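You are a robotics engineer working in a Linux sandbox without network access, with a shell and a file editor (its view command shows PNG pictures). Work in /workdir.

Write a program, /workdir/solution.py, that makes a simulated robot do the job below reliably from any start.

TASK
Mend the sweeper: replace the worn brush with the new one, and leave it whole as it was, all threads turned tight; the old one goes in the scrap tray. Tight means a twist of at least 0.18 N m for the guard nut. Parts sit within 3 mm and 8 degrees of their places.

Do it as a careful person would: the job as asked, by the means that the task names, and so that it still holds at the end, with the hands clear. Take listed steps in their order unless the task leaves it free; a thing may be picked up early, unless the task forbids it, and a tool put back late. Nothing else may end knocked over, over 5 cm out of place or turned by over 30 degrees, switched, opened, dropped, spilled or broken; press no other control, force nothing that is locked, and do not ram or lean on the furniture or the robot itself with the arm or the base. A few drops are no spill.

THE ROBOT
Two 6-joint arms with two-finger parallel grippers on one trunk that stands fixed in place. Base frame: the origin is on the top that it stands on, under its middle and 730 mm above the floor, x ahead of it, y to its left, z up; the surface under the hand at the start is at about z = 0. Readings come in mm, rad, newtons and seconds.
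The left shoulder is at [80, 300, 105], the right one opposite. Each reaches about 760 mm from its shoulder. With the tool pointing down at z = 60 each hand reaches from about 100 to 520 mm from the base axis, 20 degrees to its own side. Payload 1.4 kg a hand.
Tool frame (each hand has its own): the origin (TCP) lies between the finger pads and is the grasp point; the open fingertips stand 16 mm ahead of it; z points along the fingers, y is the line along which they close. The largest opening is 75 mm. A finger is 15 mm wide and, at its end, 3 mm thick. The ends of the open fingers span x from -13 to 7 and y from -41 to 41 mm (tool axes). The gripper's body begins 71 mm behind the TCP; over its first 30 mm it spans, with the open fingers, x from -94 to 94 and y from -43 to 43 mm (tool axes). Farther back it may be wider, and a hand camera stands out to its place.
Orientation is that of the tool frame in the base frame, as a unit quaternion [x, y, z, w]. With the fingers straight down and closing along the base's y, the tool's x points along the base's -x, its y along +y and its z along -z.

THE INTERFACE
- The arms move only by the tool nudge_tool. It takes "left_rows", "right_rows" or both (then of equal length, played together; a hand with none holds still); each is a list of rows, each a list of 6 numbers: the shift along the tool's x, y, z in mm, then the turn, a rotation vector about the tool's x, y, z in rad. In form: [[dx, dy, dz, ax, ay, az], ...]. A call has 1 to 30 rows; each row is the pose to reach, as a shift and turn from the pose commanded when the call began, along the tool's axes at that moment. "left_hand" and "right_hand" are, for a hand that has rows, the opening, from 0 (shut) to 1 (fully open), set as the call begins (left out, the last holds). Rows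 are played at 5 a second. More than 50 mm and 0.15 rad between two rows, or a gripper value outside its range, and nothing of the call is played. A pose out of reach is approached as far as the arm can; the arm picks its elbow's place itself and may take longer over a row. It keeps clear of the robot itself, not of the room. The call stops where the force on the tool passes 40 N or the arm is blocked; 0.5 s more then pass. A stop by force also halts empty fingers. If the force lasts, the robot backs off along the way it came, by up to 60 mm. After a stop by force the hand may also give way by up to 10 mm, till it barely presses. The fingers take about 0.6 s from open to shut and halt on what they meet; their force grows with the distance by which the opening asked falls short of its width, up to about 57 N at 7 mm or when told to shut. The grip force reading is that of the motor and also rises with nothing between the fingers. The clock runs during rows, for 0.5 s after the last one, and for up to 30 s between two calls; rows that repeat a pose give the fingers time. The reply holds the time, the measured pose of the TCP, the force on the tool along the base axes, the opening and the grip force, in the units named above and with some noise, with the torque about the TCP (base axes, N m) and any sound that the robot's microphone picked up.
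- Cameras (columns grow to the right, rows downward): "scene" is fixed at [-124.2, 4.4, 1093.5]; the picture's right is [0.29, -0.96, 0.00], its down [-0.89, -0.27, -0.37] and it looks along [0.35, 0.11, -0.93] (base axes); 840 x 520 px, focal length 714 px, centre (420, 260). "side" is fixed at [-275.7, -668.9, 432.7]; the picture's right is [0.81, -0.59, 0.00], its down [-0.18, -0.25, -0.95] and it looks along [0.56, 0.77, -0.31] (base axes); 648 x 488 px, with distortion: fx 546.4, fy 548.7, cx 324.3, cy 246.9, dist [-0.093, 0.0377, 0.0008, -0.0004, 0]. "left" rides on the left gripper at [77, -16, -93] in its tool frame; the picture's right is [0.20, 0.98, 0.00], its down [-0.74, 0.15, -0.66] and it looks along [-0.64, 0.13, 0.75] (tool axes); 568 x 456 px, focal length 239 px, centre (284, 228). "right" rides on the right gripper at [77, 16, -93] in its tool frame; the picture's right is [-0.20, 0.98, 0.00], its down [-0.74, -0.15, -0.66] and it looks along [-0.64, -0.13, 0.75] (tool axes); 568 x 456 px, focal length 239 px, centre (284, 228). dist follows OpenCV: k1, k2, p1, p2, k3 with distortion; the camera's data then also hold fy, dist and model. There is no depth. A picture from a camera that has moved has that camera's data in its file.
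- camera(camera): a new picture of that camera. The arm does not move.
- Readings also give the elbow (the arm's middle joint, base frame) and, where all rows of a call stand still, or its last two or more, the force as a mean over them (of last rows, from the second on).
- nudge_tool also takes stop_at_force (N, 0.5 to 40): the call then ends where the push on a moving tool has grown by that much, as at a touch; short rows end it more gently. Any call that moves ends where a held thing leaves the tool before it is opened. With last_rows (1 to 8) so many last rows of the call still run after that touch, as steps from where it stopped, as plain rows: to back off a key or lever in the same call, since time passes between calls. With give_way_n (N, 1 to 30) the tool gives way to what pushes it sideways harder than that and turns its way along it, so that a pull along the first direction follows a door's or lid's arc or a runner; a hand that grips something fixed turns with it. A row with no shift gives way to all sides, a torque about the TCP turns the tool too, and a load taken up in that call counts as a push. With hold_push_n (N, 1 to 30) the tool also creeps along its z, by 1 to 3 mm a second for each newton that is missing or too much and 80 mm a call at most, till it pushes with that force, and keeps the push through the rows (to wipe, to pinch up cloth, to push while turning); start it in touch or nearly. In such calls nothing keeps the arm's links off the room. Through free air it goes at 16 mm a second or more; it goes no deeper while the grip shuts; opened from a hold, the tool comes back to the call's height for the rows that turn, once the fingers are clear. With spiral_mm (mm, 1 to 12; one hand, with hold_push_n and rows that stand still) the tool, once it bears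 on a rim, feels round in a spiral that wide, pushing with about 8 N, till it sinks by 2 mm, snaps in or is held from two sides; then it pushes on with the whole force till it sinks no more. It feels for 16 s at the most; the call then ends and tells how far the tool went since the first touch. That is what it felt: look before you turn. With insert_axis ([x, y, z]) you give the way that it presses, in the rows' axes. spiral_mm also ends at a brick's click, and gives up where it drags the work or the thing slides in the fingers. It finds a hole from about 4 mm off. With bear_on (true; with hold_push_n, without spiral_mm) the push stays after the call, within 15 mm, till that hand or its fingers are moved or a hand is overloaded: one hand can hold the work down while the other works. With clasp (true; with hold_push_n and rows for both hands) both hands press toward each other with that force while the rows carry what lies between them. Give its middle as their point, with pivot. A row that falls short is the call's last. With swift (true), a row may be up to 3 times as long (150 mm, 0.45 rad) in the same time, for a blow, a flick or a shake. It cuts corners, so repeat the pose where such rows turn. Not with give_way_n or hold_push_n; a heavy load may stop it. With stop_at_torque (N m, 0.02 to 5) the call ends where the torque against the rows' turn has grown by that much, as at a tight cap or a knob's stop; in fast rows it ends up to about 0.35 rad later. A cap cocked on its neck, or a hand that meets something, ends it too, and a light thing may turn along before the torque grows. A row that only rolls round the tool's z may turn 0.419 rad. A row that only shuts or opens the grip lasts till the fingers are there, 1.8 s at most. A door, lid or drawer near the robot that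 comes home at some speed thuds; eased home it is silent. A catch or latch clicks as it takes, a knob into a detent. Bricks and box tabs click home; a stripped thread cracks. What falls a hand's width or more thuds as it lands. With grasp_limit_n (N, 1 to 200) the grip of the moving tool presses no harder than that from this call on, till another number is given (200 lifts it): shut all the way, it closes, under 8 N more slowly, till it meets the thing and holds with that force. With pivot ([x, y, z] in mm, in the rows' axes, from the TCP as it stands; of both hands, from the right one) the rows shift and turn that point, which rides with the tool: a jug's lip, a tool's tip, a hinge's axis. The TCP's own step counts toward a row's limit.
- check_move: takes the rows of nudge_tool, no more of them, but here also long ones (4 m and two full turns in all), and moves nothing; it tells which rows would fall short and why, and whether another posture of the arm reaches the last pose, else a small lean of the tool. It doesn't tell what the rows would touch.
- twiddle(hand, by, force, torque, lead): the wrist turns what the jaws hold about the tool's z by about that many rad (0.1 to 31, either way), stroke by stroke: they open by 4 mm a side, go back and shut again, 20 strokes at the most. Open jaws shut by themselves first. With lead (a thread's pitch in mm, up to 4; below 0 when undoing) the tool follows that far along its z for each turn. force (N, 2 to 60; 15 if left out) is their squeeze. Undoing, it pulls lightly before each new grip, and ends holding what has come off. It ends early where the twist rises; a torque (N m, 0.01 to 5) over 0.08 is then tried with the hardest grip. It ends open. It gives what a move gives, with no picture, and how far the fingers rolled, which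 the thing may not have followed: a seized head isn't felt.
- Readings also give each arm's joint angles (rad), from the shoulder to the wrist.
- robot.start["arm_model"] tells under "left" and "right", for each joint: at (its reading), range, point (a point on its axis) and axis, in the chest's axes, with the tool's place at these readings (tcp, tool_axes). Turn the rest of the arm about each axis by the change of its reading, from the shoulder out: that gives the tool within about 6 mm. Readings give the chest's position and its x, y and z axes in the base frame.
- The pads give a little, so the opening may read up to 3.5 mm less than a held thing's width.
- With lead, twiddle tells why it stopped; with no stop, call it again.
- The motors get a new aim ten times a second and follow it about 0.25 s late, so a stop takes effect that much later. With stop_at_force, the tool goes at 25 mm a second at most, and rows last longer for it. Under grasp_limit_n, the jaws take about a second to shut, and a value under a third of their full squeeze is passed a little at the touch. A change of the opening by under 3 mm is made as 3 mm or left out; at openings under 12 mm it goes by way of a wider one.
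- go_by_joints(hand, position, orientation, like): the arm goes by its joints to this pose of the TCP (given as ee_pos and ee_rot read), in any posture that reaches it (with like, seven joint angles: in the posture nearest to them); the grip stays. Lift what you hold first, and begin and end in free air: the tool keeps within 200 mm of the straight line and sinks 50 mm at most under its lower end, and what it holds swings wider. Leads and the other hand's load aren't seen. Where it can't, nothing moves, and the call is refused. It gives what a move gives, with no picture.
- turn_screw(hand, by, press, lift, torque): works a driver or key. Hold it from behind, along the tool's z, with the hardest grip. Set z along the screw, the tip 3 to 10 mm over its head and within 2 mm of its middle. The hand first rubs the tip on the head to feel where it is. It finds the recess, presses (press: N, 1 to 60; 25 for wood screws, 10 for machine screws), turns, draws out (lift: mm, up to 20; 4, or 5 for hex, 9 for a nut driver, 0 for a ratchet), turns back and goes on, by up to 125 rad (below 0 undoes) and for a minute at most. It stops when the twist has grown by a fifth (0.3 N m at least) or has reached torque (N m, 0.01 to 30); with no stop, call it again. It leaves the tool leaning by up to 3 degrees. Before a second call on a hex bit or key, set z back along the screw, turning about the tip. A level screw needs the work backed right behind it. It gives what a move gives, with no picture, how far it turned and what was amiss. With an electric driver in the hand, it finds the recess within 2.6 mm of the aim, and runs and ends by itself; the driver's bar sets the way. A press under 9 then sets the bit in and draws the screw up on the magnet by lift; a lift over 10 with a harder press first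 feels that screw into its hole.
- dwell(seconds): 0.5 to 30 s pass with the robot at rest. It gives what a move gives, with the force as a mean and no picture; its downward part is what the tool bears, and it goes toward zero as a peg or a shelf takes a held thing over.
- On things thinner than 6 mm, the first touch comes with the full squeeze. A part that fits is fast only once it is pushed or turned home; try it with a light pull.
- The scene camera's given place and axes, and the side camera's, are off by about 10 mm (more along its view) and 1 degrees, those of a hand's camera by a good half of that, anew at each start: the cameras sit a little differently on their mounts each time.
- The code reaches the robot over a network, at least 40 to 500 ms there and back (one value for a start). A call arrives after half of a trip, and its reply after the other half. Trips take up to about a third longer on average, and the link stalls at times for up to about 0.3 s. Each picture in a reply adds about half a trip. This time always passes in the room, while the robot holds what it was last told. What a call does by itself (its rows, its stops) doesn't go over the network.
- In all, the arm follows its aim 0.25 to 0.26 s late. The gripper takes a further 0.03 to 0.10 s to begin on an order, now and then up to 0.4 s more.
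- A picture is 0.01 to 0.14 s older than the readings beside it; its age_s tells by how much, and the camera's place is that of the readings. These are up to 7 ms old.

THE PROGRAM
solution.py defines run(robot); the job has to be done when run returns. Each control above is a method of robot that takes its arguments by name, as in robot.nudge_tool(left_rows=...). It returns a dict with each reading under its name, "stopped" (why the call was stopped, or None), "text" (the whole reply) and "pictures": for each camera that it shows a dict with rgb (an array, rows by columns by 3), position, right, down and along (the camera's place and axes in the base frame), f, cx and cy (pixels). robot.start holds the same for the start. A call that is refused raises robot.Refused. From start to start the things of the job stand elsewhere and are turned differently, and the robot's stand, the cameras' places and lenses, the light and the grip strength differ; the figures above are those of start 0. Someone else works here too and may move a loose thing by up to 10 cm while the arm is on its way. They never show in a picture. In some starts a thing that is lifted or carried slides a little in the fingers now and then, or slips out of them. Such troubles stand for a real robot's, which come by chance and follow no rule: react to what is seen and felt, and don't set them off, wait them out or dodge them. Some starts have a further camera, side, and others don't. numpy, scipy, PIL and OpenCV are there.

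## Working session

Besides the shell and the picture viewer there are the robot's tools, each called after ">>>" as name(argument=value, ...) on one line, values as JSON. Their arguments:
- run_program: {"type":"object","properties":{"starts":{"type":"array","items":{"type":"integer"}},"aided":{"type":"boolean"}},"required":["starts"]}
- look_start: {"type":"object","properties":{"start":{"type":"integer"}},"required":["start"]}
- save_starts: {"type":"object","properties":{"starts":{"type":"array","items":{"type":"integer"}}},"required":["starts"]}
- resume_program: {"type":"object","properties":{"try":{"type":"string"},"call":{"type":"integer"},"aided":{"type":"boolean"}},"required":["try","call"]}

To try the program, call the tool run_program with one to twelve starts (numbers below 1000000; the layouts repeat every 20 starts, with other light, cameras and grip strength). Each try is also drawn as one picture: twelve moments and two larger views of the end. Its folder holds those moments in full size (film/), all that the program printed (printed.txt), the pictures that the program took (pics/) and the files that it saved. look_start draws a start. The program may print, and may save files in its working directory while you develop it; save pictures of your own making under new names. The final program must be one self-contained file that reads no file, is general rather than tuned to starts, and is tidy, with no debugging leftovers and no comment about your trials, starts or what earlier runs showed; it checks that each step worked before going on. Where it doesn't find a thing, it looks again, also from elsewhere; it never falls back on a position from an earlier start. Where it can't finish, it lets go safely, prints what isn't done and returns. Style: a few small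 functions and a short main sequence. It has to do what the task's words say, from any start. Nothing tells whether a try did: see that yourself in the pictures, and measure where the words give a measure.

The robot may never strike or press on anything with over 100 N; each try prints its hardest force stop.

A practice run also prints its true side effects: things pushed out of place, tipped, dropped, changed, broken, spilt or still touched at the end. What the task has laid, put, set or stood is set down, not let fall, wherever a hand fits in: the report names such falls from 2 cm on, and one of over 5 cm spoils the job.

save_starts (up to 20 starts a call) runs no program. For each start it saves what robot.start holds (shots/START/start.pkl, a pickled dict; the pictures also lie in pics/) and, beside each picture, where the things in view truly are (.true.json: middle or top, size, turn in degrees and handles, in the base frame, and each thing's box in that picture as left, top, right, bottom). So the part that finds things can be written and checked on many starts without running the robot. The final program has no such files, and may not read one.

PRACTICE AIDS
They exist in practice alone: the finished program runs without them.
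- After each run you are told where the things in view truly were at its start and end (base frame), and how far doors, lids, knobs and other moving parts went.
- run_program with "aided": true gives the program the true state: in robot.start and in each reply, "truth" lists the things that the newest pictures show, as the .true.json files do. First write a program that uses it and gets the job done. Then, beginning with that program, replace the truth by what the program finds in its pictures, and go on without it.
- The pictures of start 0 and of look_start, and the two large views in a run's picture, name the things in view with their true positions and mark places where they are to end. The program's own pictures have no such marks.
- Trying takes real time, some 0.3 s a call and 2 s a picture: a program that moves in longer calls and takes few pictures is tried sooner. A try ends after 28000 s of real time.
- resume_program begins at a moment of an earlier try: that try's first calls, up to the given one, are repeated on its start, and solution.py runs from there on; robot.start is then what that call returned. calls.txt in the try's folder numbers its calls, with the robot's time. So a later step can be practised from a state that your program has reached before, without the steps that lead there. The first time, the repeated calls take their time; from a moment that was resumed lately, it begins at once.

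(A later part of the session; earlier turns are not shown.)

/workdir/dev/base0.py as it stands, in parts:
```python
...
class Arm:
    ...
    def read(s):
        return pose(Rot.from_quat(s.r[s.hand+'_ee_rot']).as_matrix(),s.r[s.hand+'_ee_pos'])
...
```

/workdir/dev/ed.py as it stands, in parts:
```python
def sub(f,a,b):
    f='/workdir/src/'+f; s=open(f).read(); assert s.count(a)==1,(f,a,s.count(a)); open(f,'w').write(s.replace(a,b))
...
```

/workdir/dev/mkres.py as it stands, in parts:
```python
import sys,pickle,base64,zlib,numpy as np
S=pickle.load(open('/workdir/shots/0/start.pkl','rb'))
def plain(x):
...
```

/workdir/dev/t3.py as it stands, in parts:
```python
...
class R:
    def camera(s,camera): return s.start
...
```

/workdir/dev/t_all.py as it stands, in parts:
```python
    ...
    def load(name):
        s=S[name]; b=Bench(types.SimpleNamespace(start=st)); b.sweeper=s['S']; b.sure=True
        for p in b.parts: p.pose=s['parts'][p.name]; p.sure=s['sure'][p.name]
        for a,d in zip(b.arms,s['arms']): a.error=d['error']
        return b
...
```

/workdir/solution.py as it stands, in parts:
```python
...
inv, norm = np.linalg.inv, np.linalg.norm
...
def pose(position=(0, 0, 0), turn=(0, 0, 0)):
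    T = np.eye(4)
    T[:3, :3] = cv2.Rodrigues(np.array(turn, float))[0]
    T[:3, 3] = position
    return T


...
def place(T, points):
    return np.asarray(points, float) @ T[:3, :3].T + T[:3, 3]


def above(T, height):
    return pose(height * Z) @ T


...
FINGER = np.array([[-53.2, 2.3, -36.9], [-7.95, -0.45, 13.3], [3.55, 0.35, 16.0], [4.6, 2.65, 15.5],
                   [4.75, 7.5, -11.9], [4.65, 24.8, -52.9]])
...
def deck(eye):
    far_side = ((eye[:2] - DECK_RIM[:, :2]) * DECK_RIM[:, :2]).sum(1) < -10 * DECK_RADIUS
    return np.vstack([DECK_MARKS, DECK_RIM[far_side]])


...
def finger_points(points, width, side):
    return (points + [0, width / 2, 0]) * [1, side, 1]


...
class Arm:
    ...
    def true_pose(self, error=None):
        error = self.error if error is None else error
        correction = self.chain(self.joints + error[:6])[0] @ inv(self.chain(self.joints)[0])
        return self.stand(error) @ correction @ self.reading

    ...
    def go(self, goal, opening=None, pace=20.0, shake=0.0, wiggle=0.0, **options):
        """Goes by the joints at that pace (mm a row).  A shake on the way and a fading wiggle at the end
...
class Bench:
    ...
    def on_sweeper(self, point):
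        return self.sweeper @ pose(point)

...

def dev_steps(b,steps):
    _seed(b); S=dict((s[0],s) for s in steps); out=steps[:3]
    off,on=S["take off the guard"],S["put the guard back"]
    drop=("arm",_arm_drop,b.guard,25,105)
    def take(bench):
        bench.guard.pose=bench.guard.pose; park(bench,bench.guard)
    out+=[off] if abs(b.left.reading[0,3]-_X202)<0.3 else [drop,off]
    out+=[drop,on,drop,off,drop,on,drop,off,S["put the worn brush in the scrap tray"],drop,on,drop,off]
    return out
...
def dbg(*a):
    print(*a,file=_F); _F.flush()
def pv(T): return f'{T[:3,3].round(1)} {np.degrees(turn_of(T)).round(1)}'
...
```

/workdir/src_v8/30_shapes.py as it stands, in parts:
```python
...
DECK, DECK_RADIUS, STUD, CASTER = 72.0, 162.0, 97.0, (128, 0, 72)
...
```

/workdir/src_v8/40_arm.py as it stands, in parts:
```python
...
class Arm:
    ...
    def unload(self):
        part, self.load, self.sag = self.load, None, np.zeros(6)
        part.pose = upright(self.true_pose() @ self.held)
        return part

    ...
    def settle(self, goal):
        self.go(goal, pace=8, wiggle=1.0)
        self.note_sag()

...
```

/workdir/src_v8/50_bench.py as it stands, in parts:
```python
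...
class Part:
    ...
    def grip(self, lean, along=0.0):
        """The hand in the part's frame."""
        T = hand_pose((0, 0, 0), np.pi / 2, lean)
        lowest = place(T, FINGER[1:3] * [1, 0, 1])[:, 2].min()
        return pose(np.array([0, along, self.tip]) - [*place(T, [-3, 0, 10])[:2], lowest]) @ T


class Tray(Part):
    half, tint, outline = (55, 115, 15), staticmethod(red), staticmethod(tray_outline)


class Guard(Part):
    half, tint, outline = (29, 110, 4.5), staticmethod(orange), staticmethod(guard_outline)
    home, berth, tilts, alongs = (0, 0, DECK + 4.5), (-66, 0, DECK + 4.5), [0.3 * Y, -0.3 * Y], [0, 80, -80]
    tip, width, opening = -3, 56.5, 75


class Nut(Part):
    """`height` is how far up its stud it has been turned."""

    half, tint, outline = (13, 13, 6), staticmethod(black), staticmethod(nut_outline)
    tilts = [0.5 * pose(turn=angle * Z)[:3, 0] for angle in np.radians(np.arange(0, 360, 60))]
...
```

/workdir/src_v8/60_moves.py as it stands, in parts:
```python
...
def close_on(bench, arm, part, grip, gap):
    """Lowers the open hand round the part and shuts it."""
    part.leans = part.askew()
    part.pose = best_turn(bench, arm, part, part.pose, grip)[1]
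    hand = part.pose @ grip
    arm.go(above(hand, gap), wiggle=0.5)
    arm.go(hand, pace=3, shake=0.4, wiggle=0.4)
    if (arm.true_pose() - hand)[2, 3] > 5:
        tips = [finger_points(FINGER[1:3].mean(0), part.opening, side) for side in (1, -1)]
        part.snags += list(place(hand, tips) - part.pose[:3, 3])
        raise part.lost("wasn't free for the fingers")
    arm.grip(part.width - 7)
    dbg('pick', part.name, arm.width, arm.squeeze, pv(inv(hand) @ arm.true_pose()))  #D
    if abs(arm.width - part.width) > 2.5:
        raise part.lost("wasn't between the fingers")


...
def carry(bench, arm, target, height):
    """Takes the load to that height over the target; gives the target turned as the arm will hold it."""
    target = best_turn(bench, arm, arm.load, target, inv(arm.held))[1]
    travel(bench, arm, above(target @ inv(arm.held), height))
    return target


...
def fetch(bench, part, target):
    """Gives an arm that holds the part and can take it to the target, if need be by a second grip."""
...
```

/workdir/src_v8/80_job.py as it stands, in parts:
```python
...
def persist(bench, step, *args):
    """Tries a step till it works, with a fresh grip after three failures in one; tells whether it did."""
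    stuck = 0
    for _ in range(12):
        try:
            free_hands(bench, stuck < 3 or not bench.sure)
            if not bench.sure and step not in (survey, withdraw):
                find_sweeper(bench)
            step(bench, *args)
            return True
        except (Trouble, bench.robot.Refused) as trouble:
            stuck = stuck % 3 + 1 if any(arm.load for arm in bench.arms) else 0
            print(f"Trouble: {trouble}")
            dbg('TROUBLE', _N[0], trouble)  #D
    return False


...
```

```bash
cd /workdir; python3 - <<'E'
import pickle,numpy as np
S=pickle.load(open('/workdir/shots/0/start.pkl','rb'))
def plain(x):
    if isinstance(x,np.ndarray): return x.tolist()
    if isinstance(x,dict): return {k:plain(v) for k,v in x.items()}
    if isinstance(x,(list,tuple)): return [plain(v) for v in x]
    if isinstance(x,np.generic): return x.item()
    return x
open('dev/fresh.py','w').write(f'''
_STATES=[]
_MODEL={plain(S['arm_model'])!r}
def patch_start(robot):
    st=dict(robot.start); st.setdefault('arm_model',_MODEL); st.setdefault('chest position',[0.1,-0.1,105.0])
    st['pictures']={{n:robot.camera(camera=n)['pictures'][n] for n in ('left','right')}}; robot.start=st; robot.last=st
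def restore(b): return {{}}
''')
open('dev/lose_guard.py','w').write('''
def dev_steps(b,steps):
    def lose(b):
        b.guard.sure=False; b.sure=False; b.busy=b.right
        for n in b.nuts.values(): n.pose=b.on_sweeper(n.berth); n.fast=False
    return steps[:1]+[("lose",lose)]+steps[3:4]
''')
E
python3 - <<'E'
import re
s=open('/workdir/src/60_moves.py').read()
s=s.replace("""    if (arm.true_pose() - hand)[2, 3] > 5:
""","""    dbg('down', part.name, pv(inv(hand) @ arm.true_pose()), (arm.true_pose() - hand)[:3, 3].round(1), [place(inv(bench.sweeper) @ arm.true_pose(), finger_points(FINGER[1:4], arm.width, s)).round(1).tolist() for s in (1, -1)])  #D
    if (arm.true_pose() - hand)[2, 3] > 5:
""")
open('/workdir/src/60_moves.py','w').write(s)
E
sed 's/for _ in range(12):/for _ in range(3):/' -i src/80_job.py; dev/mk.sh dev/fresh.py dev/lose_guard.py; sed 's/    for _ in range(3):\n        try/XX/' -n src/80_job.py; cp src_v8/80_job.py src/80_job.py; grep -n "range(12)" src/80_job.py; grep -n "range(3):" solution.py
```

```text
70:    for _ in range(12):
956:    for _ in range(3):
1359:    for _ in range(3):
```

>>> resume_program(try="021_start202", call=141, aided=true)

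```text
start 202: the program ran to its end; ended at 436 s after 33 calls; force stops 0; side effects: none; picture: runs/023_start202/film.png
truly, at the start (base frame, mm): brush middle [276.0, -305.0, 25.0], turned -109.0 degrees; brush guard middle [300.0, 40.0, 77.0], turned -90.0 degrees; guard nut middle [300.0, 137.0, 87.0], turned -90.0 degrees; guard nut middle [300.0, -57.0, 87.0], turned -90.0 degrees; worn brush middle [300.0, 40.0, 67.0], turned -90.0 degrees; scrap tray top [210.0, 360.0, 4.0], turned -90.0 degrees; brush holder middle [275.0, -305.0, 13.0], turned -19.0 degrees; service leaflet middle [527.0, 414.0, 133.0], turned -88.0 degrees; left drive wheel middle [268.0, 182.0, 67.0], turned to -0.0 degrees (shut 0.0, open 360.0); scrap tray middle [210.0, 360.0, 15.0], turned -90.0 degrees; right drive wheel middle [268.0, -102.0, 67.0], turned to -0.0 degrees (shut 0.0, open 360.0); upturned sweeper middle [300.0, 40.0, 49.0], turned -90.0 degrees; desk lamp middle [520.0, -749.0, 258.0], turned -30.0 degrees
truly, at the end (base frame, mm): brush middle [276.0, -305.0, 25.0], turned -109.0 degrees; brush guard middle [292.0, 40.0, 92.0], turned -90.0 degrees; guard nut middle [174.0, 97.0, 78.0], turned -105.0 degrees; guard nut middle [174.0, -18.0, 78.0], turned -50.0 degrees; worn brush middle [300.0, 40.0, 66.0], turned -90.0 degrees; scrap tray top [210.0, 360.0, 4.0], turned -90.0 degrees; scrap tray middle [210.0, 360.0, 15.0], turned -90.0 degrees; brush holder middle [275.0, -305.0, 13.0], turned -19.0 degrees; left drive wheel middle [268.0, 182.0, 67.0], turned to -0.0 degrees (shut 0.0, open 360.0); right drive wheel middle [268.0, -102.0, 67.0], turned to -0.0 degrees (shut 0.0, open 360.0); service leaflet middle [527.0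, 414.0, 133.0], turned -88.0 degrees; upturned sweeper middle [300.0, 40.0, 49.0], turned -90.0 degrees; cube bin middle [210.0, -770.0, 93.0], turned -90.0 degrees
truly, parts that move: left drive wheel turns from 0 (shut) to 360 (open) degrees: -0 at the start, -0 to -0 on the way, -0 at the end; right drive wheel turns from 0 (shut) to 360 (open) degrees: -0 at the start, -0 to -0 on the way, -0 at the end
Trouble: the sweeper wasn't where it had been
Trouble: the sweeper wasn't where it had been
Trouble: the sweeper wasn't where it had been
Not done: find the sweeper; lose; take off the guard
```

```bash
cd /workdir; python3 - <<'E'
exec(open('dev/ed.py').read())
sub('50_bench.py','''        return pose(np.array([0, along, self.tip]) - [*place(T, [-3, 0, 10])[:2], lowest]) @ T

''','''        return pose(np.array([0, along, self.tip]) - [*place(T, [-3, 0, 10])[:2], lowest]) @ T

    def approach(self, grip, gap):
        """The hand over the part and round it, and its opening on the way."""
        return above(self.pose @ grip, gap), self.pose @ grip, self.opening

''')
sub('50_bench.py','''    tip, width, opening = -3, 56.5, 75
''','''    tip, width, opening = -3, 56.5, 75

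    def approach(self, grip, gap):
        """Square to its face; narrower and less deep if it is tilted, or the lower finger would meet the deck."""
        tilt = abs(self.pose[2, 0])
        return self.pose @ above(grip, gap), self.pose @ above(grip, 5 * tilt), self.opening - min(25 * tilt, 10)
''')
sub('60_moves.py','''    hand = part.pose @ grip
    arm.go(above(hand, gap), wiggle=0.5)
''','''    over, hand, opening = part.approach(grip, gap)
    arm.go(over, opening, wiggle=0.5)
''')
sub('60_moves.py','''    if (arm.true_pose() - hand)[2, 3] > 5:
        tips = [finger_points(FINGER[1:3].mean(0), part.opening, side) for side in (1, -1)]
''','''    if (arm.true_pose() - hand)[2, 3] > 5 and len(part.snags) < 6:
        tips = [finger_points(FINGER[1:3].mean(0), opening, side) for side in (1, -1)]
''')
open('dev/lose_guard.py','w').write('''
def dev_steps(b,steps):
    b.sweeper=pose((300,40,0)); b.guard.pose=b.on_sweeper(b.guard.home); b.guard.sure=False
    def lose(b):
        b.guard.sure=False; b.busy=b.right
        for n in b.nuts.values(): n.pose=b.on_sweeper(n.berth); n.fast=False
    return steps[:1]+[("lose",lose)]+steps[3:4]+steps[6:7]
''')
E
grep -n "close_on" src/*.py; dev/mk.sh dev/fresh.py dev/lose_guard.py; sed -i 's/    for _ in range(12):/    for _ in range(5):/' solution.py
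```

```text
src/60_moves.py:167:def close_on(bench, arm, part, grip, gap):
src/60_moves.py:198:    close_on(bench, arm, part, grip, gap)
```

>>> resume_program(try="021_start202", call=141, aided=true)

```text
start 202: the program ran to its end; ended at 550 s after 89 calls; force stops 0; side effects: none; picture: runs/024_start202/film.png
truly, at the start (base frame, mm): brush middle [276.0, -305.0, 25.0], turned -109.0 degrees; brush guard middle [300.0, 40.0, 77.0], turned -90.0 degrees; guard nut middle [300.0, 137.0, 87.0], turned -90.0 degrees; guard nut middle [300.0, -57.0, 87.0], turned -90.0 degrees; worn brush middle [300.0, 40.0, 67.0], turned -90.0 degrees; scrap tray top [210.0, 360.0, 4.0], turned -90.0 degrees; brush holder middle [275.0, -305.0, 13.0], turned -19.0 degrees; service leaflet middle [527.0, 414.0, 133.0], turned -88.0 degrees; left drive wheel middle [268.0, 182.0, 67.0], turned to -0.0 degrees (shut 0.0, open 360.0); scrap tray middle [210.0, 360.0, 15.0], turned -90.0 degrees; right drive wheel middle [268.0, -102.0, 67.0], turned to -0.0 degrees (shut 0.0, open 360.0); upturned sweeper middle [300.0, 40.0, 49.0], turned -90.0 degrees; desk lamp middle [520.0, -749.0, 258.0], turned -30.0 degrees
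truly, at the end (base frame, mm): brush middle [276.0, -305.0, 25.0], turned -109.0 degrees; brush guard middle [300.0, 40.0, 77.0], turned -90.0 degrees; guard nut middle [174.0, 97.0, 78.0], turned -105.0 degrees; guard nut middle [174.0, -18.0, 78.0], turned -50.0 degrees; worn brush middle [300.0, 40.0, 66.0], turned -90.0 degrees; scrap tray top [210.0, 360.0, 4.0], turned -90.0 degrees; scrap tray middle [210.0, 360.0, 15.0], turned -90.0 degrees; brush holder middle [275.0, -305.0, 13.0], turned -19.0 degrees; left drive wheel middle [268.0, 182.0, 67.0], turned to -0.0 degrees (shut 0.0, open 360.0); right drive wheel middle [268.0, -102.0, 67.0], turned to -0.0 degrees (shut 0.0, open 360.0); service leaflet middle [527.0, 414.0, 133.0], turned -88.0 degrees; upturned sweeper middle [300.0, 40.0, 49.0], turned -90.0 degrees; cube bin middle [210.0, -770.0, 93.0], turned -90.0 degrees
truly, parts that move: left drive wheel turns from 0 (shut) to 360 (open) degrees: -0 at the start, -0 to -0 on the way, -0 at the end; right drive wheel turns from 0 (shut) to 360 (open) degrees: -0 at the start, -0 to -0 on the way, -0 at the end
Trouble: the guard wasn't between the fingers
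The sweeper is mended.
```

```bash
cd /workdir; grep -n "locate\|^grip\|^down\|^pick\|^held\|TRUE \|TROUBLE\|STATE\|^set\|^seat" runs/024_start202/dbg.txt | cut -c1-260; grep -n -B12 "TROUBLE" runs/024_start202/dbg.txt | cut -c1-200
```

```text
2:  TRUE [('brush', [276.0, -305.0, 25.0], -109.0, 9), ('brush guard', [292.0, 40.0, 92.0], -90.0, 32), ('guard nut', [174.0, 97.0, 78.0], -105.0, 0), ('guard nut', [174.0, -18.0, 78.0], -50.0, 0), ('worn brush', [300.0, 40.0, 66.0], -90.0, 11), ('upturned swe
12:  TRUE [('cube bin', [210.0, -770.0, 93.0], -90.0, 0)]
31:STATE find the sweeper 18
32:STATE lose 18
41:  locate guard [-8.4 -0.2 91.5] [  0.  -30.8   0.4]
42:grip guard [(np.float64(0.66), 'r', '[-0.  -5.5 13.4] [-119.3  119.3   15.7]')]
47:  locate guard [-7.4 -0.9 91.1] [ -0.  -30.8   0.5]
55:  locate guard [-7.4 -0.6 91.2] [ -0.1 -30.8   0.5]
58:down guard [-0.5 -1.8 -4.4] [ 0.2 -0.4  0.2] [-0.7 -0.7  4.6] [[[-38.2, 4.3, 83.8], [-36.0, -6.1, 78.6], [-38.0, -7.3, 77.6]], [[16.8, 4.6, 116.9], [20.4, -5.8, 112.5], [22.3, -6.9, 113.8]]]
60:  TRUE [('brush guard', [301.0, 41.0, 77.0], -90.0, 0)]
61:pick guard 49.9 0.0 [-0.4 -1.5 -4.4] [ 0.2 -0.4  0.2]
62:TROUBLE 30 the guard wasn't between the fingers
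71:  locate guard [ 3.2  1.6 73.7] [ 0.8 -1.2  0.7]
72:grip guard [(np.float64(1.02), 'r', '[-0.  -5.5 13.4] [-119.3  119.3   15.7]')]
77:  locate guard [ 2.  -0.2 76.6] [0.  0.  0.2]
85:  locate guard [ 2.  -0.2 76.5] [0.  0.  0.2]
88:down guard [ 0.3  0.3 -0.3] [ 0.  -0.2 -0.2] [-0.3 -0.4  0.2] [[[-35.4, 4.9, 79.3], [-36.2, -5.5, 73.7], [-38.4, -6.7, 73.9]], [[38.7, 5.3, 79.4], [39.5, -5.0, 73.7], [41.9, -6.2, 74.0]]]
90:pick guard 56.8 59.2 [ 0.6  0.6 -0.5] [-0.1 -0.2 -0.1]
93:held 230 0.96 [-0.1  1.  -0.6] [-0.1 -0.   0.1]
95:  TRUE [('brush guard', [300.0, 39.0, 96.0], -90.0, 0)]
97:  TRUE [('brush guard', [299.0, 38.0, 103.0], -90.0, 1)]
99:  TRUE [('brush guard', [231.0, 40.0, 102.0], -90.0, 1)]
101:  TRUE [('brush guard', [231.0, 40.0, 83.0], -90.0, 1)]
106:  TRUE [('brush guard', [232.0, 41.0, 86.0], -90.0, 0)]
108:  TRUE [('brush guard', [233.0, 42.0, 77.0], -90.0, 0)]
112:set guard [-0.6  0.6 -0.3] [ 0.2 -0.3  0.1]
118:  locate guard [-67.1   1.   76.3] [ 0.1 -0.   0. ]
119:STATE take off the guard 54
120:grip guard [(np.float64(1.04), 'r', '[-0.  -5.5 13.4] [-119.3  119.3   15.7]')]
126:  locate guard [-67.2   1.   76.4] [ 0. -0. -0.]
134:  locate guard [-67.1   1.   76.2] [ 0.1 -0.  -0. ]
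137:down guard [0.7 0.5 0.4] [-0.1 -0.   0.1] [-0.5 -0.6 -0.5] [[[-104.5, 6.1, 78.4], [-105.3, -4.3, 72.8], [-107.6, -5.4, 73.0]], [[-30.6, 6.1, 78.2], [-29.8, -4.3, 72.6], [-27.5, -5.5, 72.8]]]
139:pick guard 57.0 59.2 [0.6 0.3 0.4] [-0.1 -0.   0.1]
142:held 205 0.86 [0.  0.2 0.8] [-0.1 -0.1  0.1]
144:  TRUE [('brush guard', [232.0, 40.0, 95.0], -90.0, 1)]
146:  TRUE [('brush guard', [232.0, 39.0, 105.0], -90.0, 1)]
148:  TRUE [('brush guard', [299.0, 40.0, 106.0], -90.0, 0)]
153:  TRUE [('brush guard', [300.0, 39.0, 95.0], -90.0, 1)]
166:  TRUE [('brush guard', [301.0, 42.0, 102.0], -90.0, 1)]
173:  TRUE [('brush guard', [300.0, 39.0, 99.0], -90.0, 1)]
180:  TRUE [('brush guard', [301.0, 40.0, 96.0], -90.0, 1)]
182:  TRUE [('brush guard', [301.0, 41.0, 93.0], -90.0, 1)]
187:seat down 5 [0. 0. 0.] guard [ 0.1 -0.5 15.2] [ 0.1 -0.2  0. ] [-0.5 -1.4 -0.5]
189:  TRUE [('brush guard', [300.0, 39.0, 77.0], -90.0, 0)]
193:seat home guard [-0.3 -1.  -0.2] [-0.1 -0.4 -0. ] [1.3 0.2 1.8]
200:  locate guard [-0.2 -1.1 76.3] [ 0. -0.  0.]
201:STATE put the guard back 87
50-  [26] {'right_rows': '11x[-0.0, 0.0, -0.0, -0.0, 0.0, -0.0]'} t=432.1 p=[279.2, 43.5, 129.7] F=[0.1, 0.2, 0.1] M=[0.03, 0.0, 0.01] w=75.0 g=0.1 right joints allow a turn about the tool's z of: [2.
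51-  settle [2.6 3.1 1.7] [ 0.7 -0.3 -0.1] [0. 0. 0.] [0. 0. 0.]
52-  [27] {'camera': 'right'}
53-look 5 r 197 0.9 surprise [ 0.7  0.5 -0.4] [0.1 0.  0.2] at [-16.9  -9.5 115.5]
54-  refit guard True 223 0.84 [0.1 0.2 0. ] [-0. -0.  0.] at [-7.4 -0.6 91.2] [ -0.1 -30.8   0.5]
55-  locate guard [-7.4 -0.6 91.2] [ -0.1 -30.8   0.5]
56-  [28] {'right_hand': 0.87, 'right_rows': '11x[-2.5, 6.03, -2.45, 0.0, -0.0, 0.0]'} t=435.7 p=[272.8, 44.8, 128.8] F=[0.1, 1.0, -0.1] M=[-0.04, -0.01, 0.02] w=65.1 g=0.0 right joints allow a turn a
57-  [29] {'right_rows': '15x[3.35, 0.31, 11.56, 0.0, 0.0, -0.0]'} t=439.5 p=[279.1, 45.9, 124.2] F=[0.2, 0.6, 0.0] M=[0.03, 0.01, -0.01] w=65.1 g=0.1 right joints allow a turn about the tool's z of: 
58-down guard [-0.5 -1.8 -4.4] [ 0.2 -0.4  0.2] [-0.7 -0.7  4.6] [[[-38.2, 4.3, 83.8], [-36.0, -6.1, 78.6], [-38.0, -7.3, 77.6]], [[16.8, 4.6, 116.9], [20.4, -5.8, 112.5], [22.3, -6.9, 113.8]]]
59-  [30] {'right_hand': 0.66, 'right_rows': '4x[-0.0, 0.0, -0.0, -0.0, 0.0, -0.0]'} t=441.3 p=[278.9, 45.8, 124.1] F=[-0.3, -0.2, -1.0] M=[0.01, 0.03, 0.02] w=49.9 g=0.0 right joints allow a turn abo
60-  TRUE [('brush guard', [301.0, 41.0, 77.0], -90.0, 0)]
61-pick guard 49.9 0.0 [-0.4 -1.5 -4.4] [ 0.2 -0.4  0.2]
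62:TROUBLE 30 the guard wasn't between the fingers
```

```bash
cd /workdir; python3 - <<'E'
exec(open('dev/ed.py').read())
sub('50_bench.py','self.opening - min(25 * tilt, 10)','self.opening - min(20 * tilt, 7)')
open('dev/cyc_perch.py','w').write('''
def dev_steps(b,steps):
    rng=np.random.default_rng(int(abs(b.left.reading.sum()+b.right.reading.sum()*7)*1000)+3)
    S=dict((s[0],s) for s in steps); out=steps[:3]
    def drop(bench,x,y,z):
        g=bench.guard; target=bench.on_sweeper((x,y,DECK+4.5))
        arm=fetch(bench,g,target)
        target=carry(bench,arm,target,z)
        arm.settle(above(target@inv(arm.held),z))
        dbg('DROP at',round(x,1),round(y,1),round(z,1))
        arm.unload().sure=False
        arm.grip(75); arm.grip(50)
    xs=[rng.uniform(-10,-3),rng.uniform(-12,-4),rng.uniform(-22,-10),rng.uniform(-30,-20),rng.uniform(-45,-25),rng.uniform(3,12),rng.uniform(10,30)]
    rng.shuffle(xs)
    for x in xs:
        out+=[("drop",drop,x,rng.uniform(-2,2),rng.uniform(21,31)),S["take off the guard"]]
    return out+[S["put the guard back"]]
''')
E
dev/mk.sh dev/cyc_perch.py
```

```text
(no output)
```

>>> run_program(starts=[40,41,42,43,44,46,48,58], aided=true)

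```text
start 40: the program ran to its end; ended at 875 s after 420 calls; force stops 0; side effects: none; picture: runs/025_start40/film.png
truly, at the start (base frame, mm): brush middle [294.0, -236.0, 25.0], turned -102.0 degrees; brush guard middle [300.0, 90.0, 77.0], turned -90.0 degrees; guard nut middle [300.0, 187.0, 87.0], turned -90.0 degrees; guard nut middle [300.0, -7.0, 87.0], turned -90.0 degrees; worn brush middle [300.0, 90.0, 67.0], turned -90.0 degrees; scrap tray top [210.0, 410.0, 4.0], turned -90.0 degrees; left drive wheel middle [268.0, 232.0, 67.0], turned to -0.0 degrees (shut 0.0, open 360.0); brush holder middle [293.0, -236.0, 13.0], turned -12.0 degrees; service leaflet middle [502.0, 459.0, 133.0], turned -86.0 degrees; upturned sweeper middle [300.0, 90.0, 49.0], turned -90.0 degrees; scrap tray middle [210.0, 410.0, 15.0], turned -90.0 degrees; right drive wheel middle [268.0, -52.0, 67.0], turned to -0.0 degrees (shut 0.0, open 360.0); desk lamp middle [520.0, -699.0, 258.0], turned -30.0 degrees
truly, at the end (base frame, mm): brush middle [294.0, -236.0, 25.0], turned -102.0 degrees; brush guard middle [308.0, 90.0, 91.0], turned -91.0 degrees; guard nut middle [173.0, 149.0, 78.0], turned -127.0 degrees; guard nut middle [173.0, 32.0, 78.0], turned -62.0 degrees; worn brush middle [299.0, 90.0, 67.0], turned -90.0 degrees; scrap tray top [210.0, 410.0, 4.0], turned -90.0 degrees; scrap tray middle [210.0, 410.0, 15.0], turned -90.0 degrees; left drive wheel middle [268.0, 232.0, 67.0], turned to -0.0 degrees (shut 0.0, open 360.0); brush holder middle [293.0, -236.0, 13.0], turned -12.0 degrees; service leaflet middle [502.0, 459.0, 133.0], turned -86.0 degrees; upturned sweeper middle [300.0, 90.0, 49.0], turned -90.0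 degrees; right drive wheel middle [268.0, -52.0, 67.0], turned to -0.0 degrees (shut 0.0, open 360.0); cube bin middle [210.0, -720.0, 93.0], turned -90.0 degrees
truly, parts that move: left drive wheel turns from 0 (shut) to 360 (open) degrees: -0 at the start, -0 to -0 on the way, -0 at the end; right drive wheel turns from 0 (shut) to 360 (open) degrees: -0 at the start, -0 to -0 on the way, -0 at the end
Trouble: the guard wasn't where it had been
Trouble: the guard is out of reach
Trouble: the guard is out of reach
Trouble: the guard is out of reach
Trouble: the guard is out of reach
Trouble: the guard is out of reach
Trouble: the guard is out of reach
Trouble: the guard wasn't where it had been
Trouble: the guard wasn't where it had been
Trouble: the guard is out of reach
Trouble: the guard wasn't where it had been
Trouble: the guard wasn't where it had been
Not done: take off the guard; drop; take off the guard; drop; take off the guard; put the guard back

start 41: the program ran to its end; ended at 794 s after 392 calls; force stops 0; side effects: none; picture: runs/025_start41/film.png
truly, at the start (base frame, mm): brush middle [382.0, -344.0, 25.0], turned -96.0 degrees; brush guard middle [400.0, -60.0, 77.0], turned -90.0 degrees; guard nut middle [400.0, 37.0, 87.0], turned -90.0 degrees; guard nut middle [400.0, -157.0, 87.0], turned -90.0 degrees; worn brush middle [400.0, -60.0, 67.0], turned -90.0 degrees; scrap tray top [310.0, 260.0, 4.0], turned -90.0 degrees; right drive wheel middle [368.0, -202.0, 67.0], turned to -0.0 degrees (shut 0.0, open 360.0); brush holder middle [382.0, -344.0, 13.0], turned -6.0 degrees; scrap tray middle [310.0, 260.0, 15.0], turned -90.0 degrees; service leaflet middle [590.0, 309.0, 133.0], turned -91.0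 degrees; left drive wheel middle [368.0, 82.0, 67.0], turned to -0.0 degrees (shut 0.0, open 360.0); upturned sweeper middle [400.0, -60.0, 49.0], turned -90.0 degrees
truly, at the end (base frame, mm): brush middle [382.0, -344.0, 25.0], turned -96.0 degrees; brush guard middle [422.0, -58.0, 87.0], turned -90.0 degrees; guard nut middle [275.0, -2.0, 78.0], turned 69.0 degrees; guard nut middle [276.0, -119.0, 78.0], turned -74.0 degrees; worn brush middle [400.0, -60.0, 66.0], turned -90.0 degrees; scrap tray top [310.0, 260.0, 4.0], turned -90.0 degrees; scrap tray middle [310.0, 260.0, 15.0], turned -90.0 degrees; brush holder middle [382.0, -344.0, 13.0], turned -6.0 degrees; right drive wheel middle [368.0, -202.0, 67.0], turned to -0.0 degrees (shut 0.0, open 360.0); left drive wheel middle [368.0, 82.0, 67.0], turned to -0.0 degrees (shut 0.0, open 360.0); service leaflet middle [590.0, 309.0, 133.0], turned -91.0 degrees; upturned sweeper middle [400.0, -60.0, 49.0], turned -90.0 degrees
truly, parts that move: right drive wheel turns from 0 (shut) to 360 (open) degrees: -0 at the start, -0 to -0 on the way, -0 at the end; left drive wheel turns from 0 (shut) to 360 (open) degrees: -0 at the start, -0 to -0 on the way, -0 at the end
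Trouble: the guard is out of reach
Trouble: the guard is out of reach
Trouble: the guard is out of reach
Trouble: the guard is out of reach
Trouble: the guard is out of reach
Trouble: the guard is out of reach
Trouble: the guard is out of reach
Trouble: the guard is out of reach
Trouble: the guard is out of reach
Trouble: the guard is out of reach
Trouble: the guard is out of reach
Trouble: the guard is out of reach
Not done: take off the guard; drop; take off the guard; drop; take off the guard; put the guard back

start 42: the program ran to its end; ended at 1066 s after 485 calls; force stops 0; side effects: none; picture: runs/025_start42/film.png
truly, at the start (base frame, mm): brush middle [276.0, -305.0, 25.0], turned -109.0 degrees; brush guard middle [300.0, 40.0, 77.0], turned -90.0 degrees; guard nut middle [300.0, 137.0, 87.0], turned -90.0 degrees; guard nut middle [300.0, -57.0, 87.0], turned -90.0 degrees; worn brush middle [300.0, 40.0, 67.0], turned -90.0 degrees; scrap tray top [210.0, 360.0, 4.0], turned -90.0 degrees; brush holder middle [275.0, -305.0, 13.0], turned -19.0 degrees; service leaflet middle [527.0, 414.0, 133.0], turned -88.0 degrees; left drive wheel middle [268.0, 182.0, 67.0], turned to -0.0 degrees (shut 0.0, open 360.0); scrap tray middle [210.0, 360.0, 15.0], turned -90.0 degrees; right drive wheel middle [268.0, -102.0, 67.0], turned to -0.0 degrees (shut 0.0, open 360.0); upturned sweeper middle [300.0, 40.0, 49.0], turned -90.0 degrees; desk lamp middle [520.0, -749.0, 258.0], turned -30.0 degrees
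truly, at the end (base frame, mm): brush middle [276.0, -305.0, 25.0], turned -109.0 degrees; brush guard middle [238.0, -33.0, 91.0], turned -89.0 degrees; guard nut middle [172.0, 97.0, 78.0], turned -109.0 degrees; guard nut middle [173.0, -21.0, 78.0], turned -48.0 degrees; worn brush middle [300.0, 40.0, 66.0], turned -90.0 degrees; scrap tray middle [210.0, 360.0, 15.0], turned -90.0 degrees; brush holder middle [275.0, -305.0, 13.0], turned -19.0 degrees; left drive wheel middle [268.0, 182.0, 67.0], turned to 0.0 degrees (shut 0.0, open 360.0); right drive wheel middle [268.0, -102.0, 67.0], turned to 11.4 degrees (shut 0.0, open 360.0); service leaflet middle [527.0, 414.0, 133.0], turned -88.0 degrees; upturned sweeper middle [300.0, 40.0, 49.0], turned -90.0 degrees; cube bin middle [210.0, -770.0, 93.0], turned -90.0 degrees
truly, parts that move: left drive wheel turns from 0 (shut) to 360 (open) degrees: -0 at the start, -0 to -0 on the way, 0 at the end; right drive wheel turns from 0 (shut) to 360 (open) degrees: -0 at the start, -0 to 11.8 on the way, 11.4 at the end; desk lamp switch slides from 0 (shut) to 2 (open) mm: -0 at the start, -0 to -0 on the way, -0 at the end
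Trouble: the guard slipped out
Trouble: the guard is out of reach
Trouble: the guard is out of reach
Trouble: the guard is out of reach
Trouble: the guard is out of reach
Trouble: the guard wasn't where it had been
Trouble: the guard wasn't found
Trouble: the guard wasn't found
Trouble: the guard is out of reach
Trouble: the guard wasn't where it had been
Trouble: the guard wasn't where it had been
Trouble: something was in the way of the guard
Not done: take off the guard; drop; take off the guard; drop; take off the guard; put the guard back

start 43: the program ran to its end; ended at 738 s after 301 calls; force stops 0; side effects: none; picture: runs/025_start43/film.png
truly, at the start (base frame, mm): brush middle [309.0, -282.0, 25.0], turned -72.0 degrees; brush guard middle [400.0, 40.0, 77.0], turned -90.0 degrees; guard nut middle [400.0, 137.0, 87.0], turned -90.0 degrees; guard nut middle [400.0, -57.0, 87.0], turned -90.0 degrees; worn brush middle [400.0, 40.0, 67.0], turned -90.0 degrees; scrap tray top [310.0, 360.0, 4.0], turned -90.0 degrees; left drive wheel middle [368.0, 182.0, 67.0], turned to -0.0 degrees (shut 0.0, open 360.0); brush holder middle [308.0, -282.0, 13.0], turned 18.0 degrees; scrap tray middle [310.0, 360.0, 15.0], turned -90.0 degrees; right drive wheel middle [368.0, -102.0, 67.0], turned to -0.0 degrees (shut 0.0, open 360.0); service leaflet middle [616.0, 410.0, 133.0], turned -89.0 degrees; upturned sweeper middle [400.0, 40.0, 49.0], turned -90.0 degrees
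truly, at the end (base frame, mm): brush middle [309.0, -282.0, 25.0], turned -72.0 degrees; brush guard middle [422.0, 40.0, 87.0], turned -90.0 degrees; guard nut middle [274.0, 97.0, 78.0], turned -106.0 degrees; guard nut middle [272.0, -19.0, 78.0], turned -32.0 degrees; worn brush middle [401.0, 40.0, 66.0], turned -90.0 degrees; scrap tray top [310.0, 360.0, 4.0], turned -90.0 degrees; scrap tray middle [310.0, 360.0, 15.0], turned -90.0 degrees; brush holder middle [308.0, -282.0, 13.0], turned 18.0 degrees; left drive wheel middle [368.0, 182.0, 67.0], turned to -0.0 degrees (shut 0.0, open 360.0); right drive wheel middle [368.0, -102.0, 67.0], turned to -0.0 degrees (shut 0.0, open 360.0); upturned sweeper middle [400.0, 40.0, 49.0], turned -90.0 degrees; service leaflet middle [616.0, 410.0, 133.0], turned -89.0 degrees; cube bin middle [310.0, -770.0, 93.0], turned -90.0 degrees
truly, parts that move: left drive wheel turns from 0 (shut) to 360 (open) degrees: -0 at the start, -0 to -0 on the way, -0 at the end; right drive wheel turns from 0 (shut) to 360 (open) degrees: -0 at the start, -0 to -0 on the way, -0 at the end
Trouble: the guard is out of reach
Trouble: the guard is out of reach
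Trouble: the guard is out of reach
Trouble: the guard is out of reach
Trouble: the guard is out of reach
Trouble: the guard is out of reach
Trouble: the guard is out of reach
Trouble: the guard wasn't where it had been
Trouble: the guard is out of reach
Trouble: the guard is out of reach
Trouble: the guard is out of reach
Trouble: the guard is out of reach
Not done: take off the guard; drop; take off the guard; drop; take off the guard; drop; take off the guard; drop; take off the guard; drop; take off the guard; put the guard back

start 44: the program ran to its end; ended at 862 s after 373 calls; force stops 0; side effects: none; picture: runs/025_start44/film.png
truly, at the start (base frame, mm): brush middle [257.0, -288.0, 25.0], turned -80.0 degrees; brush guard middle [400.0, -10.0, 77.0], turned -90.0 degrees; guard nut middle [400.0, 87.0, 87.0], turned -90.0 degrees; guard nut middle [400.0, -107.0, 87.0], turned -90.0 degrees; worn brush middle [400.0, -10.0, 67.0], turned -90.0 degrees; scrap tray top [310.0, 310.0, 4.0], turned -90.0 degrees; scrap tray middle [310.0, 310.0, 15.0], turned -90.0 degrees; right drive wheel middle [368.0, -152.0, 67.0], turned to -0.0 degrees (shut 0.0, open 360.0); left drive wheel middle [368.0, 132.0, 67.0], turned to -0.0 degrees (shut 0.0, open 360.0); brush holder middle [256.0, -288.0, 13.0], turned 10.0 degrees; service leaflet middle [624.0, 357.0, 133.0], turned -91.0 degrees; upturned sweeper middle [400.0, -10.0, 49.0], turned -90.0 degrees
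truly, at the end (base frame, mm): brush middle [257.0, -288.0, 25.0], turned -80.0 degrees; brush guard middle [412.0, -10.0, 90.0], turned -93.0 degrees; guard nut middle [275.0, 48.0, 78.0], turned -107.0 degrees; guard nut middle [273.0, -71.0, 78.0], turned -73.0 degrees; worn brush middle [401.0, -10.0, 66.0], turned -90.0 degrees; scrap tray top [310.0, 310.0, 4.0], turned -90.0 degrees; brush holder middle [256.0, -288.0, 13.0], turned 10.0 degrees; scrap tray middle [310.0, 310.0, 15.0], turned -90.0 degrees; right drive wheel middle [368.0, -152.0, 67.0], turned to -0.0 degrees (shut 0.0, open 360.0); left drive wheel middle [368.0, 132.0, 67.0], turned to -0.0 degrees (shut 0.0, open 360.0); service leaflet middle [624.0, 357.0, 133.0], turned -91.0 degrees; upturned sweeper middle [400.0, -10.0, 49.0], turned -90.0 degrees
truly, parts that move: right drive wheel turns from 0 (shut) to 360 (open) degrees: -0 at the start, -0 to -0 on the way, -0 at the end; left drive wheel turns from 0 (shut) to 360 (open) degrees: -0 at the start, -0 to -0 on the way, -0 at the end
Trouble: the guard is out of reach
Trouble: the guard is out of reach
Trouble: the guard is out of reach
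Trouble: the guard is out of reach
Trouble: the guard is out of reach
Trouble: the guard is out of reach
Trouble: the guard is out of reach
Trouble: the guard is out of reach
Trouble: the guard is out of reach
Trouble: the guard is out of reach
Trouble: the guard is out of reach
Trouble: the guard is out of reach
Not done: take off the guard; drop; take off the guard; drop; take off the guard; drop; take off the guard; put the guard back

start 46: the program ran to its end; ended at 618 s after 294 calls; force stops 0; side effects: none; picture: runs/025_start46/film.png
truly, at the start (base frame, mm): brush middle [358.0, -401.0, 25.0], turned -120.0 degrees; brush guard middle [400.0, -110.0, 77.0], turned -90.0 degrees; guard nut middle [400.0, -13.0, 87.0], turned -90.0 degrees; guard nut middle [400.0, -207.0, 87.0], turned -90.0 degrees; worn brush middle [400.0, -110.0, 67.0], turned -90.0 degrees; scrap tray top [310.0, 210.0, 4.0], turned -90.0 degrees; right drive wheel middle [368.0, -252.0, 67.0], turned to -0.0 degrees (shut 0.0, open 360.0); scrap tray middle [310.0, 210.0, 15.0], turned -90.0 degrees; brush holder middle [358.0, -401.0, 13.0], turned -30.0 degrees; service leaflet middle [592.0, 256.0, 133.0], turned -89.0 degrees; upturned sweeper middle [400.0, -110.0, 49.0], turned -90.0 degrees; left drive wheel middle [368.0, 32.0, 67.0], turned to -0.0 degrees (shut 0.0, open 360.0)
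truly, at the end (base frame, mm): brush middle [358.0, -401.0, 25.0], turned -120.0 degrees; brush guard middle [419.0, -112.0, 88.0], turned -90.0 degrees; guard nut middle [275.0, -54.0, 78.0], turned -56.0 degrees; guard nut middle [274.0, -169.0, 78.0], turned -76.0 degrees; worn brush middle [401.0, -110.0, 66.0], turned -90.0 degrees; scrap tray top [310.0, 210.0, 4.0], turned -90.0 degrees; brush holder middle [358.0, -401.0, 13.0], turned -30.0 degrees; right drive wheel middle [368.0, -252.0, 67.0], turned to 0.0 degrees (shut 0.0, open 360.0); scrap tray middle [310.0, 210.0, 15.0], turned -90.0 degrees; upturned sweeper middle [400.0, -110.0, 49.0], turned -90.0 degrees; left drive wheel middle [368.0, 32.0, 67.0], turned to 0.0 degrees (shut 0.0, open 360.0); service leaflet middle [592.0, 256.0, 133.0], turned -89.0 degrees
truly, parts that move: right drive wheel turns from 0 (shut) to 360 (open) degrees: -0 at the start, -0 to -0 on the way, 0 at the end; left drive wheel turns from 0 (shut) to 360 (open) degrees: -0 at the start, -0 to -0 on the way, 0 at the end
Trouble: the guard is out of reach
Trouble: the guard is out of reach
Trouble: the guard is out of reach
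Trouble: the guard is out of reach
Trouble: the guard is out of reach
Trouble: the guard is out of reach
Trouble: the guard is out of reach
Trouble: the guard is out of reach
Trouble: the guard is out of reach
Trouble: the guard is out of reach
Trouble: the guard is out of reach
Trouble: the guard is out of reach
Not done: take off the guard; drop; take off the guard; drop; take off the guard; drop; take off the guard; drop; take off the guard; put the guard back

start 48: the program ran to its end; ended at 880 s after 424 calls; force stops 0; side effects: none; picture: runs/025_start48/film.png
truly, at the start (base frame, mm): brush middle [231.0, -351.0, 25.0], turned -89.0 degrees; brush guard middle [350.0, -10.0, 77.0], turned -90.0 degrees; guard nut middle [350.0, 87.0, 87.0], turned -90.0 degrees; guard nut middle [350.0, -107.0, 87.0], turned -90.0 degrees; worn brush middle [350.0, -10.0, 67.0], turned -90.0 degrees; scrap tray top [260.0, 310.0, 4.0], turned -90.0 degrees; service leaflet middle [521.0, 356.0, 133.0], turned -87.0 degrees; right drive wheel middle [318.0, -152.0, 67.0], turned to -0.0 degrees (shut 0.0, open 360.0); scrap tray middle [260.0, 310.0, 15.0], turned -90.0 degrees; left drive wheel middle [318.0, 132.0, 67.0], turned to -0.0 degrees (shut 0.0, open 360.0); brush holder middle [230.0, -351.0, 13.0], turned 1.0 degrees; upturned sweeper middle [350.0, -10.0, 49.0], turned -90.0 degrees
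truly, at the end (base frame, mm): brush middle [231.0, -351.0, 25.0], turned -89.0 degrees; brush guard middle [373.0, -12.0, 87.0], turned -90.0 degrees; guard nut middle [224.0, 50.0, 78.0], turned -115.0 degrees; guard nut middle [224.0, -70.0, 78.0], turned -73.0 degrees; worn brush middle [350.0, -10.0, 66.0], turned -90.0 degrees; scrap tray top [260.0, 310.0, 4.0], turned -90.0 degrees; brush holder middle [230.0, -351.0, 13.0], turned 1.0 degrees; scrap tray middle [260.0, 310.0, 15.0], turned -90.0 degrees; right drive wheel middle [318.0, -152.0, 67.0], turned to -0.0 degrees (shut 0.0, open 360.0); left drive wheel middle [318.0, 132.0, 67.0], turned to -0.0 degrees (shut 0.0, open 360.0); service leaflet middle [521.0, 356.0, 133.0], turned -87.0 degrees; upturned sweeper middle [350.0, -10.0, 49.0], turned -90.0 degrees
truly, parts that move: right drive wheel turns from 0 (shut) to 360 (open) degrees: -0 at the start, -0 to -0 on the way, -0 at the end; left drive wheel turns from 0 (shut) to 360 (open) degrees: -0 at the start, -0 to -0 on the way, -0 at the end
Trouble: the guard is out of reach
Trouble: the guard is out of reach
Trouble: the guard is out of reach
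Trouble: the guard is out of reach
Trouble: the guard is out of reach
Trouble: the guard is out of reach
Trouble: the guard wasn't where it had been
Trouble: the guard wasn't found
Trouble: the guard wasn't found
Trouble: the guard wasn't found
Trouble: the guard wasn't where it had been
Trouble: the guard is out of reach
Not done: take off the guard; drop; take off the guard; drop; take off the guard; drop; take off the guard; drop; take off the guard; put the guard back

start 58: the program ran to its end; ended at 900 s after 443 calls; force stops 0; side effects: none; picture: runs/025_start58/film.png
truly, at the start (base frame, mm): brush middle [337.0, -315.0, 25.0], turned -123.0 degrees; brush guard middle [350.0, 40.0, 77.0], turned -90.0 degrees; guard nut middle [350.0, 137.0, 87.0], turned -90.0 degrees; guard nut middle [350.0, -57.0, 87.0], turned -90.0 degrees; worn brush middle [350.0, 40.0, 67.0], turned -90.0 degrees; scrap tray top [260.0, 360.0, 4.0], turned -90.0 degrees; brush holder middle [336.0, -315.0, 13.0], turned -33.0 degrees; left drive wheel middle [318.0, 182.0, 67.0], turned to -0.0 degrees (shut 0.0, open 360.0); scrap tray middle [260.0, 360.0, 15.0], turned -90.0 degrees; service leaflet middle [571.0, 407.0, 133.0], turned -93.0 degrees; right drive wheel middle [318.0, -102.0, 67.0], turned to -0.0 degrees (shut 0.0, open 360.0); upturned sweeper middle [350.0, 40.0, 49.0], turned -90.0 degrees
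truly, at the end (base frame, mm): brush middle [337.0, -315.0, 25.0], turned -123.0 degrees; brush guard middle [373.0, 40.0, 87.0], turned -90.0 degrees; guard nut middle [225.0, 99.0, 78.0], turned -124.0 degrees; guard nut middle [224.0, -19.0, 78.0], turned -66.0 degrees; worn brush middle [350.0, 40.0, 66.0], turned -90.0 degrees; scrap tray middle [260.0, 360.0, 15.0], turned -90.0 degrees; brush holder middle [336.0, -315.0, 13.0], turned -33.0 degrees; left drive wheel middle [319.0, 182.0, 67.0], turned to -0.0 degrees (shut 0.0, open 360.0); right drive wheel middle [318.0, -102.0, 67.0], turned to -0.0 degrees (shut 0.0, open 360.0); service leaflet middle [571.0, 407.0, 133.0], turned -93.0 degrees; upturned sweeper middle [350.0, 40.0, 49.0], turned -90.0 degrees; cube bin middle [260.0, -770.0, 93.0], turned -90.0 degrees
truly, parts that move: left drive wheel turns from 0 (shut) to 360 (open) degrees: -0 at the start, -0 to -0 on the way, -0 at the end; right drive wheel turns from 0 (shut) to 360 (open) degrees: -0 at the start, -0 to -0 on the way, -0 at the end
Trouble: the guard is out of reach
Trouble: the guard is out of reach
Trouble: the guard is out of reach
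Trouble: the guard is out of reach
Trouble: the guard is out of reach
Trouble: the guard wasn't where it had been
Trouble: the guard is out of reach
Trouble: the guard is out of reach
Trouble: the guard wasn't found
Trouble: the guard is out of reach
Trouble: the guard is out of reach
Trouble: the guard is out of reach
Not done: take off the guard; drop; take off the guard; put the guard back
```

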